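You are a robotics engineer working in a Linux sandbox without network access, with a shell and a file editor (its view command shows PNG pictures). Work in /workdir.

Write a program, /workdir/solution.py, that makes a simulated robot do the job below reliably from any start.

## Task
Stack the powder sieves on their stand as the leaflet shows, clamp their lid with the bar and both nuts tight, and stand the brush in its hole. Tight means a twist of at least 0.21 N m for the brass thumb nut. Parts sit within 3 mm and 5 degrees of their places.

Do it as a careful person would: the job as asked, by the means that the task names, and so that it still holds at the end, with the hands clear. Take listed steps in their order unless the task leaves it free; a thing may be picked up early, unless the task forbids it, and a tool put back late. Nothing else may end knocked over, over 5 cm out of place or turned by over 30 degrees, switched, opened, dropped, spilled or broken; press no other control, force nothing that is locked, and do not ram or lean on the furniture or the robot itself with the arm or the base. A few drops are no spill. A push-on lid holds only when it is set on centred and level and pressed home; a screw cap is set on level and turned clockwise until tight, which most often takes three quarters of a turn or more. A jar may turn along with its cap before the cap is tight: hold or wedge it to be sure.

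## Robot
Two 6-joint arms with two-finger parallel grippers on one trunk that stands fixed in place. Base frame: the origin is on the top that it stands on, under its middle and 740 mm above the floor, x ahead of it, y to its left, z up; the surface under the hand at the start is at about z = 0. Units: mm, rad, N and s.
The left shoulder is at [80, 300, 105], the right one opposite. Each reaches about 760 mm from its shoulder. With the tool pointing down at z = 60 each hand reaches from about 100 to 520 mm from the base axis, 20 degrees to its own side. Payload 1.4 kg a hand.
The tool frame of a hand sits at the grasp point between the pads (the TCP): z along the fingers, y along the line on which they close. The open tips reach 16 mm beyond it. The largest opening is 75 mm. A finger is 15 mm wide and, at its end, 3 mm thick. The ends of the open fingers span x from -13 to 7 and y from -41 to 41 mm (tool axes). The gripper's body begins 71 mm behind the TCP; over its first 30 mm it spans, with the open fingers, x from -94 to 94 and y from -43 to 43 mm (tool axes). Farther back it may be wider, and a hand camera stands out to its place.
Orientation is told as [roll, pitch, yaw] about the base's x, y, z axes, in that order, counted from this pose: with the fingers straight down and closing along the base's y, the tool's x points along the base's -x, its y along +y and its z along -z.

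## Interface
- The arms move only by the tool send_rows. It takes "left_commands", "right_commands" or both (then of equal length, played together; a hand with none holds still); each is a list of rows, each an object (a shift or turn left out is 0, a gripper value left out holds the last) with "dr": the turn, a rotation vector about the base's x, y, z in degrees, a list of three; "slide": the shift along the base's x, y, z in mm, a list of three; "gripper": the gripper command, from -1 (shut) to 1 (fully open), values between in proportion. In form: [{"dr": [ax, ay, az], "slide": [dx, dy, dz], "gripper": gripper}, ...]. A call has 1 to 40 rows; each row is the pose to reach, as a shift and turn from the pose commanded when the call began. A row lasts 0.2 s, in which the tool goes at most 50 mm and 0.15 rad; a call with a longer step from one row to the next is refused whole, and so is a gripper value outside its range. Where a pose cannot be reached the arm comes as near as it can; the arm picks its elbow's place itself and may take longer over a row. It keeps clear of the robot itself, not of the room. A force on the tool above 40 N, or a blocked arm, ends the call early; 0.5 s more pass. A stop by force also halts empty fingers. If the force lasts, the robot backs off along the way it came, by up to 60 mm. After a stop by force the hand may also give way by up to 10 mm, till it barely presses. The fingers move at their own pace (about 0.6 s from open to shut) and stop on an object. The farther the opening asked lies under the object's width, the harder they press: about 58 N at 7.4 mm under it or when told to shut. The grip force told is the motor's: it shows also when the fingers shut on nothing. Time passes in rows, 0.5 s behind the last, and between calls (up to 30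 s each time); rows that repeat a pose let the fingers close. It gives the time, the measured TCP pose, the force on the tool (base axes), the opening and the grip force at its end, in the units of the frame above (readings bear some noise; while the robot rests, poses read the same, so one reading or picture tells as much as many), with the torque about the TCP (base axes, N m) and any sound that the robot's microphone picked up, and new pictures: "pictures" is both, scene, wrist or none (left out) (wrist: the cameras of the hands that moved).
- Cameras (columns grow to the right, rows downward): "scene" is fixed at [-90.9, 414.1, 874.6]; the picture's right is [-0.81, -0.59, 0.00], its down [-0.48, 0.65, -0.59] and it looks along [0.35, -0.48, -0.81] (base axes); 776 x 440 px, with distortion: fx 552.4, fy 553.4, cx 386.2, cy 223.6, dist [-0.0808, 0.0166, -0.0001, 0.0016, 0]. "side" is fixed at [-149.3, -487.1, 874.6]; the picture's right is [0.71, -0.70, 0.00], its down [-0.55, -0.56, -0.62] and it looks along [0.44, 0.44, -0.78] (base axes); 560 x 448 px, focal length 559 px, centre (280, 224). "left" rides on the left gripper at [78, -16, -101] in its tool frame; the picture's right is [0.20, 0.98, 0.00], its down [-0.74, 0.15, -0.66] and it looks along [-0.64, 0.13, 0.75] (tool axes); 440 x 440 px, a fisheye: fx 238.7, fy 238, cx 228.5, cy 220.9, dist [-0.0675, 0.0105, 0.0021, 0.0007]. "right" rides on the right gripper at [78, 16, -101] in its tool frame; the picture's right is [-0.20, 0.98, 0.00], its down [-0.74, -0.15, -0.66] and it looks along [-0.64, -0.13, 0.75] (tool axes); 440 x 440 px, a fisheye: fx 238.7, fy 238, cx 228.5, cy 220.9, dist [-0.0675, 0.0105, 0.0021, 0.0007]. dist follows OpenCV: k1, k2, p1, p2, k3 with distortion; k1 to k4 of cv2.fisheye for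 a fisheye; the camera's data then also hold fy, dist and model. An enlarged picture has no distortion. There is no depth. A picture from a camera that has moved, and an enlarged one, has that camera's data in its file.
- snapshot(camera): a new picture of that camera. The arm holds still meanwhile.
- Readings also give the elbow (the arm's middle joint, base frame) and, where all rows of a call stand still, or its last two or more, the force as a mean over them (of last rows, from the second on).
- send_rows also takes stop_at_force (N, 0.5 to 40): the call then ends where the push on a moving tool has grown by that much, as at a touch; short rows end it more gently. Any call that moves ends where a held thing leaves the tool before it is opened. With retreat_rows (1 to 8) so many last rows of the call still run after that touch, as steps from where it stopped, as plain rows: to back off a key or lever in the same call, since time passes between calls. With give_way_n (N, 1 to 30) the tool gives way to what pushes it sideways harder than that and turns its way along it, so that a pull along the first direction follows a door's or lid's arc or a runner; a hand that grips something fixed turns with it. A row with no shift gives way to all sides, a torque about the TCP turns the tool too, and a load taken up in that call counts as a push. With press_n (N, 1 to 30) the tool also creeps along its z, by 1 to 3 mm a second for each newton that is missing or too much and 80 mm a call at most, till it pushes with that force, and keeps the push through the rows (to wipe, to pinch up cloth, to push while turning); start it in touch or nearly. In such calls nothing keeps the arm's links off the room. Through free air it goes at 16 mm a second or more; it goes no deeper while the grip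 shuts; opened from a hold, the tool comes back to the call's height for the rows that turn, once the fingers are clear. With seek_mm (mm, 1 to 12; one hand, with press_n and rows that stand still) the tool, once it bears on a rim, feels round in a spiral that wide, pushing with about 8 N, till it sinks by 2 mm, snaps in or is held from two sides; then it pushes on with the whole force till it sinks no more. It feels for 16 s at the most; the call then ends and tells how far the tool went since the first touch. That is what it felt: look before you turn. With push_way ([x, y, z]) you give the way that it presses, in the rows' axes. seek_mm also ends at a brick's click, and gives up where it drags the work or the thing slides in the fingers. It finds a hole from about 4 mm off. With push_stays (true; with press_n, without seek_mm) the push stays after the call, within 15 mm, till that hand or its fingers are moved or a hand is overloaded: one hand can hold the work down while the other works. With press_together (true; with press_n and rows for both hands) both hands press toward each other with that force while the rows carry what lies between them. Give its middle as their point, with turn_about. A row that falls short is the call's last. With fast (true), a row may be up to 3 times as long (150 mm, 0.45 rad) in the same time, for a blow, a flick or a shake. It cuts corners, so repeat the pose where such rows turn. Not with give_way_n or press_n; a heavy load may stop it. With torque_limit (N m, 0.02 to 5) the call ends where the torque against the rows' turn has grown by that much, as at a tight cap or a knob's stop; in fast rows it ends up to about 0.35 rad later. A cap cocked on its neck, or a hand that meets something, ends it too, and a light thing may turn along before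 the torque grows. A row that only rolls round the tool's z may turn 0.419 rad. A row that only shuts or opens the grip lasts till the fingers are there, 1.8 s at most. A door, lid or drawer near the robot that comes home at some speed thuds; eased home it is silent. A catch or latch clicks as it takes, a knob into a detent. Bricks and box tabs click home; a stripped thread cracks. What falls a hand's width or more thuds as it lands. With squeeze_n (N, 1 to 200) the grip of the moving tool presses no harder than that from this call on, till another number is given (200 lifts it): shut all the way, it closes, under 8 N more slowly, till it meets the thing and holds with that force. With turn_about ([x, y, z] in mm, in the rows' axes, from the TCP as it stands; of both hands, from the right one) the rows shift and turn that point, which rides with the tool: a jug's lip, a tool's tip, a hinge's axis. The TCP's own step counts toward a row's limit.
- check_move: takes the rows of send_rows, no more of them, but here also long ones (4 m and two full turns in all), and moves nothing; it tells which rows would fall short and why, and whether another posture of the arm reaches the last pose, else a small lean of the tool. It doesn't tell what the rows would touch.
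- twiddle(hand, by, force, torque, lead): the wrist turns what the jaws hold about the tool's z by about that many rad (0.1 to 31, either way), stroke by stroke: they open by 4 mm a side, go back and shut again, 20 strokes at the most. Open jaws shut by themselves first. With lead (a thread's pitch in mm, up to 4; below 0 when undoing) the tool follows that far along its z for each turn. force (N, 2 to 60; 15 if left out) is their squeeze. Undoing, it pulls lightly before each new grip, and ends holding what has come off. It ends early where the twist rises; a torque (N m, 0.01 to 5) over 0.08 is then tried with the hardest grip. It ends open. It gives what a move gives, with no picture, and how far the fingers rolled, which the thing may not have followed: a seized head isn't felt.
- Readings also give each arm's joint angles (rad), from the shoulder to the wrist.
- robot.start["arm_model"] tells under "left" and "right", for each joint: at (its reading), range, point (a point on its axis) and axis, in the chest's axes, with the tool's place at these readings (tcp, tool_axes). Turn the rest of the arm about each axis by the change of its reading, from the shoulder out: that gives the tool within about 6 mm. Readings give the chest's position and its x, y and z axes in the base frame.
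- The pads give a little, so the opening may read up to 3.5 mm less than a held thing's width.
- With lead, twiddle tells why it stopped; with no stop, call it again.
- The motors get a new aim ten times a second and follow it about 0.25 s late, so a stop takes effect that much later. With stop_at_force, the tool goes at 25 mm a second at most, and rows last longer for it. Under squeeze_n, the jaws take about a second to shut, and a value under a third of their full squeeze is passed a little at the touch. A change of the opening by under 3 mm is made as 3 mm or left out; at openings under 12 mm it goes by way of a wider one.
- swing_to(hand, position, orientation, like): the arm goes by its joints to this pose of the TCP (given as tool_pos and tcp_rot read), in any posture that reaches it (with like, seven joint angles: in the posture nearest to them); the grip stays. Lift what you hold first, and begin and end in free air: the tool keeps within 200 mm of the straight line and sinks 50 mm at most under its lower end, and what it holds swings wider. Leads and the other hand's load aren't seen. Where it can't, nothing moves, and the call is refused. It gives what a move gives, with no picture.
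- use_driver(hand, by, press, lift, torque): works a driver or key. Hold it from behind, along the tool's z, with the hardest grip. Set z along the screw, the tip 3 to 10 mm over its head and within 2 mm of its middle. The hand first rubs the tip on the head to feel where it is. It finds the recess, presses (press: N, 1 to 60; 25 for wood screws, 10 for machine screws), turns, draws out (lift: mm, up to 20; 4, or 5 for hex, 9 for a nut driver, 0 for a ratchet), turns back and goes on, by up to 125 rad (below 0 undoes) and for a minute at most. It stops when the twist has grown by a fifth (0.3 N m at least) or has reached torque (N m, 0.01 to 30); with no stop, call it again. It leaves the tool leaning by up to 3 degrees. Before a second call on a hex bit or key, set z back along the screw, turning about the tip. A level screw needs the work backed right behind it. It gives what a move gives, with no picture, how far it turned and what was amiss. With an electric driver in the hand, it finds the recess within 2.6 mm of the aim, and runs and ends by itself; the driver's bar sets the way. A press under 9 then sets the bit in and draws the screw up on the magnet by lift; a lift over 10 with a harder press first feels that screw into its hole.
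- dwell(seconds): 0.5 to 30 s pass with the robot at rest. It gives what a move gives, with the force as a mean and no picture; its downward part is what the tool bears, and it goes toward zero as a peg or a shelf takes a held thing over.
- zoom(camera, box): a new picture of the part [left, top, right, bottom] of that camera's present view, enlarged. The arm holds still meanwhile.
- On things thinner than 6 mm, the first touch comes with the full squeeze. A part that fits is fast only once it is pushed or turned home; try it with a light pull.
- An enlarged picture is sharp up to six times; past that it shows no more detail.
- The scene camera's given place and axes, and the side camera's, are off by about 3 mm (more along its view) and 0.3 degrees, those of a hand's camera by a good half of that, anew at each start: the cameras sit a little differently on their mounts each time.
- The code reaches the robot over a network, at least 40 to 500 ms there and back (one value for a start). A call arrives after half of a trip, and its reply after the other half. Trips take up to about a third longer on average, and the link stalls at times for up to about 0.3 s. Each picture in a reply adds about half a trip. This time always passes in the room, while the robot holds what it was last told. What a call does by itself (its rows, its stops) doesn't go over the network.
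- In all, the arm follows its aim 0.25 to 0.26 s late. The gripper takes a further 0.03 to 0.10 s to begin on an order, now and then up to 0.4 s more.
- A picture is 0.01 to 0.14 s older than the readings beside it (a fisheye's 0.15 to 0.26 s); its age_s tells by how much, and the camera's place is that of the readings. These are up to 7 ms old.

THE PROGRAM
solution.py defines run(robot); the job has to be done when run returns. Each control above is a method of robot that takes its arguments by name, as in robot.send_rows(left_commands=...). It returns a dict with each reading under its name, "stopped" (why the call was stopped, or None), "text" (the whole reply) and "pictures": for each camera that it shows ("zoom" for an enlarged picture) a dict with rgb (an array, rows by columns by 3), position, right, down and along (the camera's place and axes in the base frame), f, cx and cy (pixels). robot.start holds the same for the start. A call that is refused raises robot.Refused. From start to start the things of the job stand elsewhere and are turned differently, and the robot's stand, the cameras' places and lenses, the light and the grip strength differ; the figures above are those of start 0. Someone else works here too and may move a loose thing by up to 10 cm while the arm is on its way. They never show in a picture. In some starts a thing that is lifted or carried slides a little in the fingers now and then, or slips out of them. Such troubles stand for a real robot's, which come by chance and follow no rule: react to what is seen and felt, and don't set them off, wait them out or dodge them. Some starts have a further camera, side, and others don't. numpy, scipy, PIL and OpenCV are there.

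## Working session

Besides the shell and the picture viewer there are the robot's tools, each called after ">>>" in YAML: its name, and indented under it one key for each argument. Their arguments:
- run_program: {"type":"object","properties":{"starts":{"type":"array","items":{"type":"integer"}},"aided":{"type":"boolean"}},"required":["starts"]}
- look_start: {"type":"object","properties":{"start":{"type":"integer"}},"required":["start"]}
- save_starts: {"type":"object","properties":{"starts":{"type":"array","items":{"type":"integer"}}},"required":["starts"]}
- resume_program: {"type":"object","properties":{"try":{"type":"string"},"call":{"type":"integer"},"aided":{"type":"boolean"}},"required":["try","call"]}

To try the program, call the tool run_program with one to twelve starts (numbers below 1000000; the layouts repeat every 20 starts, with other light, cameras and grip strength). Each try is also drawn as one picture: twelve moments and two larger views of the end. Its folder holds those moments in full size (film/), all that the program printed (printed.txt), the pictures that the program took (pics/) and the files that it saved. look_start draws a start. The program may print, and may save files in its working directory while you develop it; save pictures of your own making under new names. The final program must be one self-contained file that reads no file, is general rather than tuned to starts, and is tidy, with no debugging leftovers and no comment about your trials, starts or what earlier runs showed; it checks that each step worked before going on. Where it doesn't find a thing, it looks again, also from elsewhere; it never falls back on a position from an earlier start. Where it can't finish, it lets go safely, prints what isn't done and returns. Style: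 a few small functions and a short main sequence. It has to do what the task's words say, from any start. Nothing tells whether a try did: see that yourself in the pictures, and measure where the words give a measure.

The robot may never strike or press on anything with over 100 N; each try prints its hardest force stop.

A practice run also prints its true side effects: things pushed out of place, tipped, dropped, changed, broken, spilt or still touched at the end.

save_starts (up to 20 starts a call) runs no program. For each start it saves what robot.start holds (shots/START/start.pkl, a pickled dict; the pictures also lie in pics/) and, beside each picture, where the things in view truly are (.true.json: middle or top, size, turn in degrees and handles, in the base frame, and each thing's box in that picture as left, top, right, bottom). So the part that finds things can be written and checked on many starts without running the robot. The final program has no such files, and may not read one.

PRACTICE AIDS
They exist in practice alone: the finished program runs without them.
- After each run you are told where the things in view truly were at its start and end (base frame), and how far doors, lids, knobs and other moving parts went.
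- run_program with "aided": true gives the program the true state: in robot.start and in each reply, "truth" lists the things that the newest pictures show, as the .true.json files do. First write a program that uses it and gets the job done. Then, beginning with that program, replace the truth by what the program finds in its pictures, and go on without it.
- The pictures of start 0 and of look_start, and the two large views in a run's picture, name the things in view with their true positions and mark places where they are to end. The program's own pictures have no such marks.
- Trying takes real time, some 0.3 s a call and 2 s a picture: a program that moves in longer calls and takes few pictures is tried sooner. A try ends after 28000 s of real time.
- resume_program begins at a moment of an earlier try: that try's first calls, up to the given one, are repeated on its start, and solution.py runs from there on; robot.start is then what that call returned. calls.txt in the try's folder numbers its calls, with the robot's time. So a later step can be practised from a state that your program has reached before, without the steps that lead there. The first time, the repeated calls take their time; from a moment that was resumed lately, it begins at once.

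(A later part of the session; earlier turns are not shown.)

```bash
cd /workdir; wc -l src/*.py; cat src/7_job.py
```

```text
  224 src/1_geometry.py
  158 src/2_vision.py
  242 src/3_arm.py
   98 src/4_room.py
  181 src/5_finding.py
  215 src/6_handling.py
  148 src/7_job.py
 1266 total


# ---------------------------------------------------------------- tightening

LEAD, TWIST, STROKE_LEAN = 1.25, 0.3, 45


class Turner:
    """A hand at a nut. Its stroke runs clockwise from share 0 to 1, and it knows the nut's place from both ends."""

    def __init__(self, room, arm, name):
        self.arm, self.hand, self.rest = arm, grasp(BY_FLATS, STROKE_LEAN), max(arm.sign, 0)
        goal, yaws, arm.drift = pose(room.route(name).goal[:3, 3]), np.arange(-90, 11, 5) * arm.sign, pose()
        yaws = yaws[arm.joints([goal @ turn(Z, yaw) @ self.hand for yaw in yaws])[1] > 0.07][:19]
        self.yaws = np.array([yaws.max(), yaws.min()])
        nut = close_in(room, name, arm, BY_FLATS, STROKE_LEAN, goal @ turn(Z, yaws.mean()), from_above(35, 18))
        self.places = np.array([nut[:3, 3]] * 2)

    def share(self):
        T = self.arm.tool() @ inv(self.hand)
        return np.interp(-np.degrees(np.arctan2(T[1, 0], T[0, 0])), -self.yaws, (0, 1))

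    def nut(self, share):
        weights = np.array([1 - share, share])
        return pose(weights @ self.places) @ turn(Z, weights @ self.yaws)

    def height(self):
        return self.places[:, 2].mean()

    def look(self):
        share = self.share()
        nut, weights = self.nut(share), np.array([1 - share, share])
        seen = see(self.arm, NUT, nut, (2, 2, 2, 0.02, 0.02, 0.15))
        self.places += np.outer(weights / (weights @ weights), (seen - nut)[:3, 3])

    def arc(self, share):
        """Poses to command for a swing round the nut."""
        shares = np.linspace(self.share(), share, 2 + int(7.9 * abs(share - self.share())))[1:]
        return self.arm.track(self.arm.joints([self.nut(k) @ self.hand for k in shares])[0])


def swing_open(shares, look):
    """Open the fingers and bring each hand to its share, if need be with a look at the nut before and after."""
    command({turner.arm: [turner.arm.aim] for turner in shares}, BY_FLATS.free)
    for turner in filter(lambda _: look, shares):
        turner.look()
    command({turner.arm: turner.arc(share) for turner, share in shares.items()})
    for turner, share in shares.items():
        if look:
            turner.look()
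        if norm((turner.nut(share) @ turner.hand - turner.arm.tool())[:3, 3]) > 2:
            turner.arm.settle(turner.nut(share) @ turner.hand, 1.5)


def stroke(turners, turning, look):
    """These hands turn their nuts while any other holds the stand by its own; tells whether the twist stopped them."""
    swing_open({turner: 0 if turner in turning else turner.rest for turner in turners}, look)
    command({turner.arm: [turner.arm.aim] for turner in turners}, 0)
    if not all(turner.arm.holds() for turner in turners):
        raise Trouble('the grip missed the nut')
    stopped = command({turner.arm: turner.arc(1) for turner in turning}, torque_limit=TWIST)
    for turner in turning:
        turner.places[:, 2] -= LEAD * turner.share() * np.ptp(turner.yaws) / 360
    return stopped and np.mean([turner.height() for turner in turners]) < CLAMPED + 2


def tighten(room, _):
    """Run both nuts down together, so that the bar stays level, then by turns till each has twice stopped the hand."""
    turners, stops = [Turner(room, arm, name) for arm, name in zip(room.arms, NUTS)], 0
    for count in range(45):
        highest = max(turner.height() for turner in turners)
        if stroke(turners, [turner for turner in turners if turner.height() > highest - 1.5], count % 4 == 0):
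            break
    for count in range(14):
        if stops < 4:
            stops = (stops + 1) * stroke(turners, [turners[count % 2]], count % 3 == 0)
    swing_open(dict.fromkeys(turners, 0.5), False)
    clear_hands(room)
    return stops == 4


# ---------------------------------------------------------------- the job

def clear_hands(room):
    """Back out, lay down what is still held, and bring both hands out of the way."""
    for arm in room.arms:
        if arm.load and (not arm.holds() or in_place(room.route(arm.load), arm.tool() @ arm.held)):
            room.last_seen, arm.load = arm.tool()[:3, 3], None
        if arm.trail and not arm.load:
            arm.grip(arm.manner.free)
        arm.back_out()
    for arm in room.arms:
        if arm.load:
            room.park(arm.other)
            set_down(room, arm)
    room.park(*room.arms)


def install(room, name):
    """Take a part a step nearer to its place; tells whether it is there."""
    find(room)
    room.park(*room.arms)
    T, route = room.things[name], room.route(name)
    if in_place(route, T):
        del room.things[name]
        room.loose.remove(name)
        room.stack += route.prisms
        return True
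    choice = plan(room, name, T, True) or plan(room, name, T, False)
    if not choice:
        raise Trouble('it cannot be taken where it lies')
    take(room, name, *choice[:-1])
    if choice.goal:
        put(room, choice.arm, choice.goal.end, choice.goal.way)


def persist(room, step, name):
    """Repeat a step, each time from clear hands, till it tells that it is done."""
    doubt = False
    for _ in range(12):
        try:
            clear_hands(room)
            if doubt:
                doubt = check_stand(room)
            if step(room, name):
                return
        except (Trouble, room.robot.Refused) as trouble:
            print(f'{name}: {trouble}')
            doubt = not isinstance(trouble, NoWay)
            if doubt and name in room.things:
                room.last_seen = room.things.pop(name)[:3, 3]
    raise Trouble(f'{name}: given up')


def run(robot):
    room = Room(robot)
    steps = [(install, name) for name in PARTS]
    steps.insert(-1, (tighten, 'tightening the nuts'))
    try:
        for arm in room.arms:
            calibrate(room, arm)
        while steps:
            persist(room, *steps[0])
            del steps[0]
    except (Trouble, robot.Refused) as trouble:
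        print(f'{trouble}; not done:', ', '.join(name for _, name in steps))
        with suppress(Trouble, robot.Refused):
            clear_hands(room)
```

```bash
cd /workdir; cat src/3_arm.py; cat dev_common.py
```

```text
# ---------------------------------------------------------------- the arms

FRICTION = np.array([1.5, 1.5, 2.5, 6, 8, 8]) * 1e-3
FINGER_RIM = [(7, 16, 3), (7, -6, 5), (7, -52, 24), (7, -66, 24), (-94, -66, 24), (-94, -55, 24), (-60, -42, 19),
              (-44, -28, 14), (-25, -8, 6), (-6, 16, 3), (7, 16, 3)]


@lru_cache
def hand_parts(gap):
    """Points that outline each finger and the gripper's body."""
    fingers = [[[(x, k * (gap / 2 + outer * thick), z) for x, z, thick in FINGER_RIM] for outer in (0, 1)]
               + [[(7, k * (gap / 2 + 24), -53), (-90, k * (gap / 2 + 24), -53)]] for k in (-1, 1)]
    body = [[(x, y, z) for x, y in ((3, 42), (3, -42), (-90, -42), (-90, 42), (3, 42))] for z in (-68, -95)]
    return [np.array([p for rim in part for a, b in zip(rim, rim[1:]) for p in [a, *path([a, b], 7)[0]]])
            for part in fingers + [body]]


def raised(q):
    """Joint angles that hold the hand high up on the same bearing."""
    return q * (1, 0, 0, 0, 1, 1) + (0, -0.35, 1.2, 1.3, 0, 0)


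def command(motions, grip=None, **options):
    """Send each arm its poses as the motors tell them; tells whether a stop that was asked for ended the motion."""
    count = max(map(len, motions.values()))
    for first in range(0, count, 25):
        parts = {arm: (poses + poses[-1:] * count)[first:min(first + 25, count)] for arm, poses in motions.items()}
        reply = next(iter(parts)).robot.send_rows(**ChainMap(*(arm.rows(parts[arm], grip) for arm in parts)), **options)
        cut_short = reply['stopped'] or 'short' in reply['text'] and 'the arm fell short'
        for arm, poses in parts.items():
            arm.read(reply)
            arm.aim = arm.reading if cut_short else poses[-1]
        if cut_short and 'asked' not in cut_short:
            raise Trouble(cut_short)
        if cut_short:
            return True
    return False


class Arm:
    """One arm: its kinematics, corrected by what its camera has seen, and its motions."""

    def __init__(self, robot, side):
        self.robot, self.side, self.sign = robot, side, 1 if side == 'left' else -1
        model, chest = robot.start['arm_model'][side], np.array(robot.start['chest position'])
        self.used = used = [i for i, axis in enumerate(model['axis']) if norm(axis) > 0.5]
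        self.rest, self.limits = np.array(model['at'])[used], np.array(model['range'])[used].T
        self.pivots, self.axes = np.array(model['point'])[used] + chest, unit(np.array(model['axis'])[used])
        self.rest_tool = pose(model['tcp'] + chest, rot(rotvec(np.transpose(model['tool_axes']))))
        self.offsets, self.base = np.zeros(6), np.array([-270.0, -25.0, 0.0])
        self.sightings, self.bias, self.drift = [], np.zeros(6), pose()
        self.load, self.held, self.manner, self.trail = None, pose(), None, []
        self.other, self.white = None, np.array([205, 190, 165])
        self.read(robot.start)
        self.aim = self.reading
        self.lens = picture = robot.start['pictures'][side]
        axes = rot(rotvec(np.transpose([picture['right'], picture['down'], picture['along']])))
        self.mount = inv(self.reading) @ pose(picture['position'], axes)
        fingers, _ = View(picture, self.mount).fit(FINGERS, pose(), np.repeat([3, 0.001], 3), reaches=(8, 5, 3, 2))
        self.mount = inv(fingers) @ self.mount

    def read(self, reply):
        axes = Rotation.from_euler('xyz', reply[self.side + '_tcp_rot']).as_matrix() @ DOWN
        self.reply, self.reading = reply, pose(reply[self.side + '_tool_pos'], axes)
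        self.q = self.solve(self.reading, np.array(reply[self.side + '_joint angles'])[self.used])[0]
        self.gap, self.force = reply[self.side + '_finger_gap'], np.array(reply[self.side + '_contact_force'])

    def chain(self, q):
        """The tool's pose as the motors tell it, and each joint's place and axis."""
        T, pivots, axes = np.broadcast_to(np.eye(4), q.shape[:-1] + (4, 4)), [], []
        for i, (pivot, axis) in enumerate(zip(self.pivots, self.axes)):
            pivots.append(T[..., :3, :3] @ pivot + T[..., :3, 3])
            axes.append(T[..., :3, :3] @ axis)
            angle, cross = (q[..., i] - self.rest[i])[..., None, None], np.cross(np.eye(3), axis)
            screw = np.zeros((4, 4))
            screw[:3, :3], screw[:3, 3] = cross, -cross @ pivot
            T = T @ (np.eye(4) + np.sin(angle) * screw + (1 - np.cos(angle)) * screw @ screw)
        return T @ self.rest_tool, np.stack(pivots, -2), np.stack(axes, -2)

    def solve(self, T, q):
        for _ in range(40):
            at, pivots, axes = self.chain(q)
            error = difference(T, at) * np.repeat([1, 200], 3)
            if abs(error).max() < 0.01:
                break
            J = np.concatenate([np.cross(axes, at[..., None, :3, 3] - pivots), 200 * axes], -1)
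            step = np.linalg.solve(J @ np.swapaxes(J, -1, -2) + 20 * np.eye(6), J @ error[..., None])[..., 0]
            q = np.clip(q + step / np.maximum(1, abs(step).max(-1, keepdims=True) / 0.5),
                        self.limits[0] - 0.2, self.limits[1] + 0.2)
        return q, abs(error).max(-1) < 0.3

    def tool(self, q=None):
        """Where the tool truly is."""
        return self.drift @ pose(self.base) @ self.chain((self.q if q is None else q) + self.offsets)[0]

    def joints(self, T):
        """Joint readings that bring the tool to T, and how far they stay from their limits."""
        T = inv(self.drift @ pose(self.base)) @ np.asarray(T)
        q = np.tile(self.rest, T.shape[:-2] + (1,))
        wrist = T[..., :3, 3] - 170 * T[..., :3, 2] - 44 * T[..., :3, 0] - self.pivots[0]
        q[..., 0] = np.arctan2(wrist[..., 1], wrist[..., 0]) * self.axes[0, 2]
        q[..., 5] = np.clip(-difference(T, self.chain(q)[0])[..., 5] * -self.axes[5, 2], -2, 2)
        q, reached = self.solve(T, q)
        q = q - self.offsets
        return q, np.where(reached, np.minimum(q - self.limits[0], self.limits[1] - q).min(-1), -1)

    def learn(self):
        """Refit the joint errors and the base's place, now that the camera has told where the tool is."""
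        self.sightings.append((self.q, self.tool()))
        q, seen = map(np.array, zip(*self.sightings))

        def misfit(x):
            errors = difference(pose(x[6:]) @ self.chain(q + x[:6])[0], seen) / np.repeat([1.5, 0.005], 3)
            return np.r_[errors.ravel(), x[:6] / [0.05, 0.04, 0.04, 0.04, 0.04, 0.05], x[8] / 3]

        x = least_squares(misfit, np.r_[self.offsets, self.base], loss='soft_l1', f_scale=2).x
        self.offsets, self.base = x[:6], x[6:]
        self.drift = seen[-1] @ inv(self.tool()) @ self.drift

    def look(self, points=None, margin=0):
        """A picture of the hand's camera, enlarged on the points and a margin round them if any are given."""
        camera = self.tool() @ self.mount
        if points is None:
            picture = self.robot.snapshot(camera=self.side)['pictures'][self.side]
        else:
            size = self.lens['rgb'].shape[1::-1]
            pixels = np.clip(View(self.lens, camera).project(points), 0, size)
            margin *= self.lens['f'] / norm(points - camera[:3, 3], axis=1).mean()
            middle, half = (pixels.min(0) + pixels.max(0)) / 2, max(np.ptp(pixels, axis=0).max() / 2 + margin, 30)
            box = np.clip([middle - half, middle + half], 0, size).astype(int)
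            picture = self.robot.zoom(camera=self.side, box=box.ravel().tolist())['pictures']['zoom']
        hands = [apply(arm.tool(), part) for arm in (self, self.other) for part in hand_parts(round(arm.gap))]
        return View(picture, camera).without(*(part for part in hands if apply(inv(camera), part)[:, 2].max() > 50))

    def rows(self, poses, grip=None):
        """This arm's commands for these poses; a turn of more than half round is counted on."""
        rows, last = [], np.zeros(3)
        for shift, spin in difference(np.array(poses), self.aim).reshape(-1, 2, 3):
            last = min(spin, spin - 2 * np.pi * unit(spin), key=lambda spin: norm(spin - last))
            rows.append({'slide': shift.tolist(), 'dr': np.degrees(last).tolist()})
        if grip is not None:
            rows[0]['gripper'] = grip / 37.5 - 1
        return {self.side + '_commands': rows}

    def track(self, corners, step=30):
        """Poses to command for a way through these joint angles, each joint led by its friction."""
        way, last = [], self.q
        lag = self.solve(self.aim, self.q)[0] - self.q - self.bias
        if norm(lag) > 0.025:
            way += list(self.q + self.bias + np.linspace(lag, 0 * lag, 2 + int(norm(lag) / 0.05))[1:])
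        for q in corners:
            ends = self.chain(np.linspace(last, q, 5))[0]
            moves = difference(ends[1:], ends[:-1])
            count = 1 + int(4 * max(norm(moves[:, :3], axis=1).max() / step, norm(moves[:, 3:], axis=1).max() / 0.11))
            lead = FRICTION * np.clip((q - last) / 0.002, -1, 1)
            way += list(np.linspace(last, q, count + 1)[1:] + lead + self.bias)
            last = q
        return list(self.chain(np.clip(way + way[-1:], self.limits[0] + 0.005, self.limits[1] - 0.005))[0])

    def follow(self, corners, step=30, **options):
        return command({self: self.track(corners, step)}, **options)

    def settle(self, T, within=0.6, step=30, **options):
        """Go to T and work off what the soft joints leave over."""
        q, margin = self.joints(T)
        if margin < 0:
            raise Trouble('out of reach')
        for _ in range(6):
            self.follow([q], step, **options)
            error = difference(self.tool(), T)
            if norm(error[:3]) < within and norm(error[3:]) < within / 60:
                break
            self.bias = np.clip(self.bias + 0.35 * (q - self.q), -0.05, 0.05)

    def glide(self, T, step, **options):
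        """Go straight to T, by so many millimetres a row."""
        start = self.tool()
        move = difference(T, start)
        shares = np.linspace(0, 1, 2 + int(norm(move[:3]) / 15))[1:]
        q, margin = self.joints([pose(start[:3, 3] + k * move[:3], rot(k * move[3:]) @ start[:3, :3]) for k in shares])
        if margin.min() < 0:
            raise Trouble('out of reach')
        return self.follow(q, step, **options)

    def advance(self, way, within=1):
        """Go on to the last pose of this way, and keep the way in mind."""
        self.trail = list(way)
        self.settle(way[-1], within, 10)

    def back_out(self):
        way, self.trail = self.trail[::-1], []
        if way:
            self.follow(self.joints(way)[0], 10)

    def grip(self, gap):
        command({self: [self.aim] * 3}, gap)

    def open(self, gap):
        if abs(self.gap - gap) > 4:
            self.grip(gap)

    def holds(self):
        return self.manner.gaps[0] < self.gap < self.manner.gaps[1]

    def body(self, q, gap, skip=()):
        """Balls that outline the hand, its load and the forearm at these joint angles."""
        T, pivots, _ = self.chain(q)
        camera, points = np.array([84, -17 * self.sign, -108]), list(hand_parts(round(gap)))
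        if self.load and self.load not in skip:
            points.append(apply(self.held, PARTS[self.load].shape.points[::5]))
        balls = np.vstack([np.pad(np.vstack(points), ((0, 0), (0, 1))), [(*camera, 21)],
                           [(-44, 0, z, 33) for z in range(-100, -200, -20)],
                           [(*p, 7) for p in path([(-15, 0, -125), camera], 12)[0]]])
        hand = np.einsum('...ij,mj->...mi', T[..., :3, :3], balls[:, :3]) + T[..., None, :3, 3]
        links = np.moveaxis(np.vstack([np.linspace(pivots[..., i, :], pivots[..., i + 1, :], n)
                                       for i, n in ((2, 9), (3, 3))]), 0, -2)
        return np.concatenate([hand, links], -2), np.r_[balls[:, 3], [42] * 12], pivots

    def placed(self, q, gap, skip=()):
        """The same balls where they truly are."""
        points, radii, _ = self.body(q + self.offsets, gap, skip)
        return apply(self.drift, points + self.base), radii

    def carrying(self, T):
        """The tool's pose that brings the held part to T."""
        return T @ inv(self.held)

    def beside(self, x, y, z, yaw, lean):
        """A tool pose that is given in the robot's frame as for the left arm."""
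        return pose(self.base) @ hand_pose((x, y * self.sign, z), yaw * self.sign, lean)

    def home(self):
        return self.beside(300, 380, 280, 10, 35)

    def can_follow(self, corners):
        """The robot's own word on whether it can go this way."""
        poses = self.track(corners)
        return 'fall short' not in self.robot.check_move(**self.rows(poses[::-1][::1 + len(poses) // 40][::-1]))['text']

    def can_reach(self, *corners):
        return self.can_follow([raised(self.q), raised(corners[0]), *corners])


# ======== dev
import pickle, os, traceback, time
np.set_printoptions(precision=1,suppress=True,linewidth=190)
OUT=open('log.txt','w')
VIEWS=[]; G={'calls':0,'truth':[],'clock':0,'S':np.zeros(3)}
def log(*a): print(*a,file=OUT,flush=True)
def now(): return '[t%.0f c%d cpu%.0f %s]'%(G['clock'],G['calls'],time.process_time(),time.strftime('%H:%M'))
def vec(T): return np.r_[T[:3,3],np.degrees(rotvec(T[:3,:3]))]
class Proxy:
    def __init__(s,r): s.r=r; s.start=r.start; s.Refused=r.Refused
    def __getattr__(s,n):
        def f(**k):
            G['calls']+=1
            try: rep=getattr(s.r,n)(**k)
            except s.r.Refused as e: log('  REFUSED',n,str(e)[:200]); raise
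            if n in('zoom','snapshot'): G['truth']=rep.get('truth') or []
            G['clock']=rep.get('clock',G['clock'])
            if n=='check_move' and 'fall short' in rep['text']: log('  short:',rep['text'][:170])
            return rep
        return f
def keep(v,tag,items=()):
    im=v.lens['rgb'][:,:,::-1].copy()
    im[v.depth<9e3]=im[v.depth<9e3]*.8+(30,0,0)
    for shape,T in items:
        for p in v.outline(shape,T)[1]: cv2.circle(im,(int(p[0]*16),int(p[1]*16)),10,(255,0,255),-1,cv2.LINE_AA,4)
    n=len(VIEWS); VIEWS.append(tag); cv2.imwrite('o%03d_%s.jpg'%(n,tag),im,[1,80])
    pickle.dump((tag,{k:x for k,x in v.lens.items() if k!='rgb'},cv2.imencode('.png',v.lens['rgb'])[1],v.camera,[i[1] for i in items],cv2.imencode('.png',np.uint16(v.depth))[1],[tuple(p) for p in G['room'].stack] if 'room' in G else []),open('o%03d_%s.pkl'%(n,tag),'wb')); return n
NAMES={'steel sieve pan':'pan','sieve lid':'lid','clamp bar':'bar','sieve brush':'brush','brass thumb nut':'nut','sieve stand':'stand'}
def short(t): return NAMES.get(t['name'],t['name'].split()[0] if 'powder' in t['name'] else None)
def tagof(shape): return {id(SIEVE):'sieve',id(LID):'lid',id(NUT):'nut',id(BAR):'bar',id(BRUSH):'brush'}.get(id(shape),'stand')
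def truly(tag,at=None):
    c=[(short(t),np.array(t['centre'])-G['S']-(0,-15*(tag=='stand'),t['size'][2]/2),t['tilt'],t['yaw']) for t in G['truth'] if short(t)==tag or tag=='sieve' and short(t) in SIEVES]
    if not c: return ''
    n,p,ti,y=min(c,key=lambda c:0 if at is None else norm(c[1]-at)); return 'TRUE %s %s t%d y%d'%(n,p,ti,y)
def note(a): return [l for l in a.reply['text'].split('\n') if not l.startswith(('left','right','chest','clock','truth')) and l]
_command=command
def command(motions,*a,**k):
    try: return _command(motions,*a,**k)
    finally:
        self=next(iter(motions))
        if note(self): log('  NOTE',self.side,str(note(self))[:400].replace('the commanded pose','cp').replace('the force on the tool changed by as much as was asked; cp now lies on the row\'s line, as far along as the tool got','touch'),'F',self.force,'gap',self.gap,'at',self.tool()[:3,3],now())
        if 'torque_limit' in k: log('   stroke',*['%s %s F%s M%.2f %.1f |'%(a.side[0],vec(a.tool()@inv(grasp(BY_FLATS,STROKE_LEAN)))[[0,1,2,5]],a.force,a.reply[a.side+'_moment'][2],a.gap) for a in motions],now())
        if G['clock']>G.get('limit',2800): raise SystemError('watchdog')
_grip=Arm.grip
def _g(self,gap):
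    _grip(self,gap)
    if self.manner and gap==self.manner.hold: log('   grip',self.gap,self.reply[self.side+'_grasp_force'],'F',self.force)
Arm.grip=_g
_search=View.search
def _s(self,shape,T,slack,frame=None,tries=8):
    T2,share=_search(self,shape,T,slack,frame,tries); F=T if frame is None else frame
    if self.lens.get('model')!='fisheye':
        n=keep(self,G['eye'][0]+tagof(shape),[(shape,T2)])
        log('   see',n,G['eye'][0],tagof(shape),'d',vec(inv(F)@T2@inv(T)@F),'%.2f'%share,'at',T2[:3,3],'t%.0f'%tilt(T2),truly(tagof(shape),T2[:3,3]))
    return T2,share
View.search=_s
_look=Arm.look
def _l(self,points=None,margin=0):
    G['eye']=self.side; v=_look(self,points,margin)
    if points is None: log(' view',keep(v,self.side[0]+'wide'),self.side,self.tool()[:3,3],now())
    return v
Arm.look=_l
_learn=Arm.learn
def _le(self):
    T=self.tool(); d=vec(T)-vec(inv(self.drift)@T); _learn(self); log('  learn',self.side,d[:3],'off',np.degrees(self.offsets),self.base+G['S'])
Arm.learn=_le
def wrap(name,after):
    f=globals()[name]
    def g(*a,**k):
        r=f(*a,**k); after(r,*a,**k); return r
    globals()[name]=g
wrap('cross_check',lambda T,room,arm,keys: log('  fused',vec(T),truly(tagof(PARTS[arm.load].shape),T[:3,3]),'F',arm.force))
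wrap('pick_out',lambda r,room,*a: log('  lost',room.lost()))
wrap('plan',lambda p,room,name,T,route: log(' plan',name,T[:3,3],'t%.0f'%tilt(T),'route' if route else 'relay',p and (p.arm.side,p.grip.spot,p.lean,int(vec(p.start.end)[5]),len(p.start.way),int(p.start.ease),p.goal and (int(vec(p.goal.end)[5]),len(p.goal.way),int(p.goal.ease))),now()))
wrap('let_go',lambda r,room,arm: log('  let go',now()))
wrap('watch',lambda r,room,arm,p,o: log('  watch from',(arm.other.tool()@arm.mount)[:3,3]-p,now()))
wrap('check_stand',lambda r,room: log('  stand',vec(room.stand),now()))
_ways=Room.ways
def _w(self,arm,ends,wish):
    if wish<25: log('  tight way',arm.side,wish,self.clearances(arm,ends,arm.gap).astype(int).tolist(),now())
    return _ways(self,arm,ends,wish)
Room.ways=_w
_print=print
def print(*a,**k):
    if k: return _print(*a,**k)
    _print(*a); log('PRINT',*a,now()); log('    ',' < '.join('%s'%f.name for f in traceback.extract_tb(__import__('sys').exc_info()[2])[::-1]))
_persist=persist
def persist(room,step,name):
    G['room']=room
    try: save(room,name.replace(' ','_'))
    except Exception: log(traceback.format_exc())
    _persist(room,step,name); log('DONE',name,now())
def save(room,tag):
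    ds=[{k:(tuple(v) if k=='manner' and v else v) for k,v in a.__dict__.items() if k not in('robot','other')} for a in room.arms]
    pickle.dump((G['S'],ds,{k:([tuple(p) for p in v] if k=='stack' else {n:l[1:] for n,l in v.items()} if k=='looks' else v) for k,v in room.__dict__.items() if k not in('arms','robot')}),open('state_%s.pkl'%tag,'wb')); log('SAVED',tag,now())
def restore(robot,path):
    G['S'],ds,rd=pickle.load(open('/workdir/runs/'+path,'rb')); room=Room.__new__(Room); room.arms=[]; room.robot=robot
    for d in ds:
        a=Arm.__new__(Arm); a.__dict__.update(d); a.robot=robot; a.manner=a.manner and Grip(*a.manner); room.arms.append(a)
    room.arms[0].other,room.arms[1].other=room.arms[1],room.arms[0]
    room.__dict__.update(rd); room.stack=[Prism(*p) for p in room.stack]; room.looks={n:(PARTS[n].shape,*l) for n,l in room.looks.items()}; G['room']=room
    return room
_run=run
def run(robot):
    robot=Proxy(robot); G['truth']=tr=robot.start.get('truth',[])
    if tr: G['S']=np.array([t['centre'] for t in tr if t['name']=='sieve stand'][0])*[1,1,0]+[0,15,0]
    log('S',G['S'],[(short(t),*(np.array(t['centre'])-G['S']).astype(int).tolist()) for t in tr if short(t)])
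    try: _run(robot)
    except Exception: log(traceback.format_exc()); _print('CRASH',traceback.format_exc()[-200:])
    finally: log('END',now())
```

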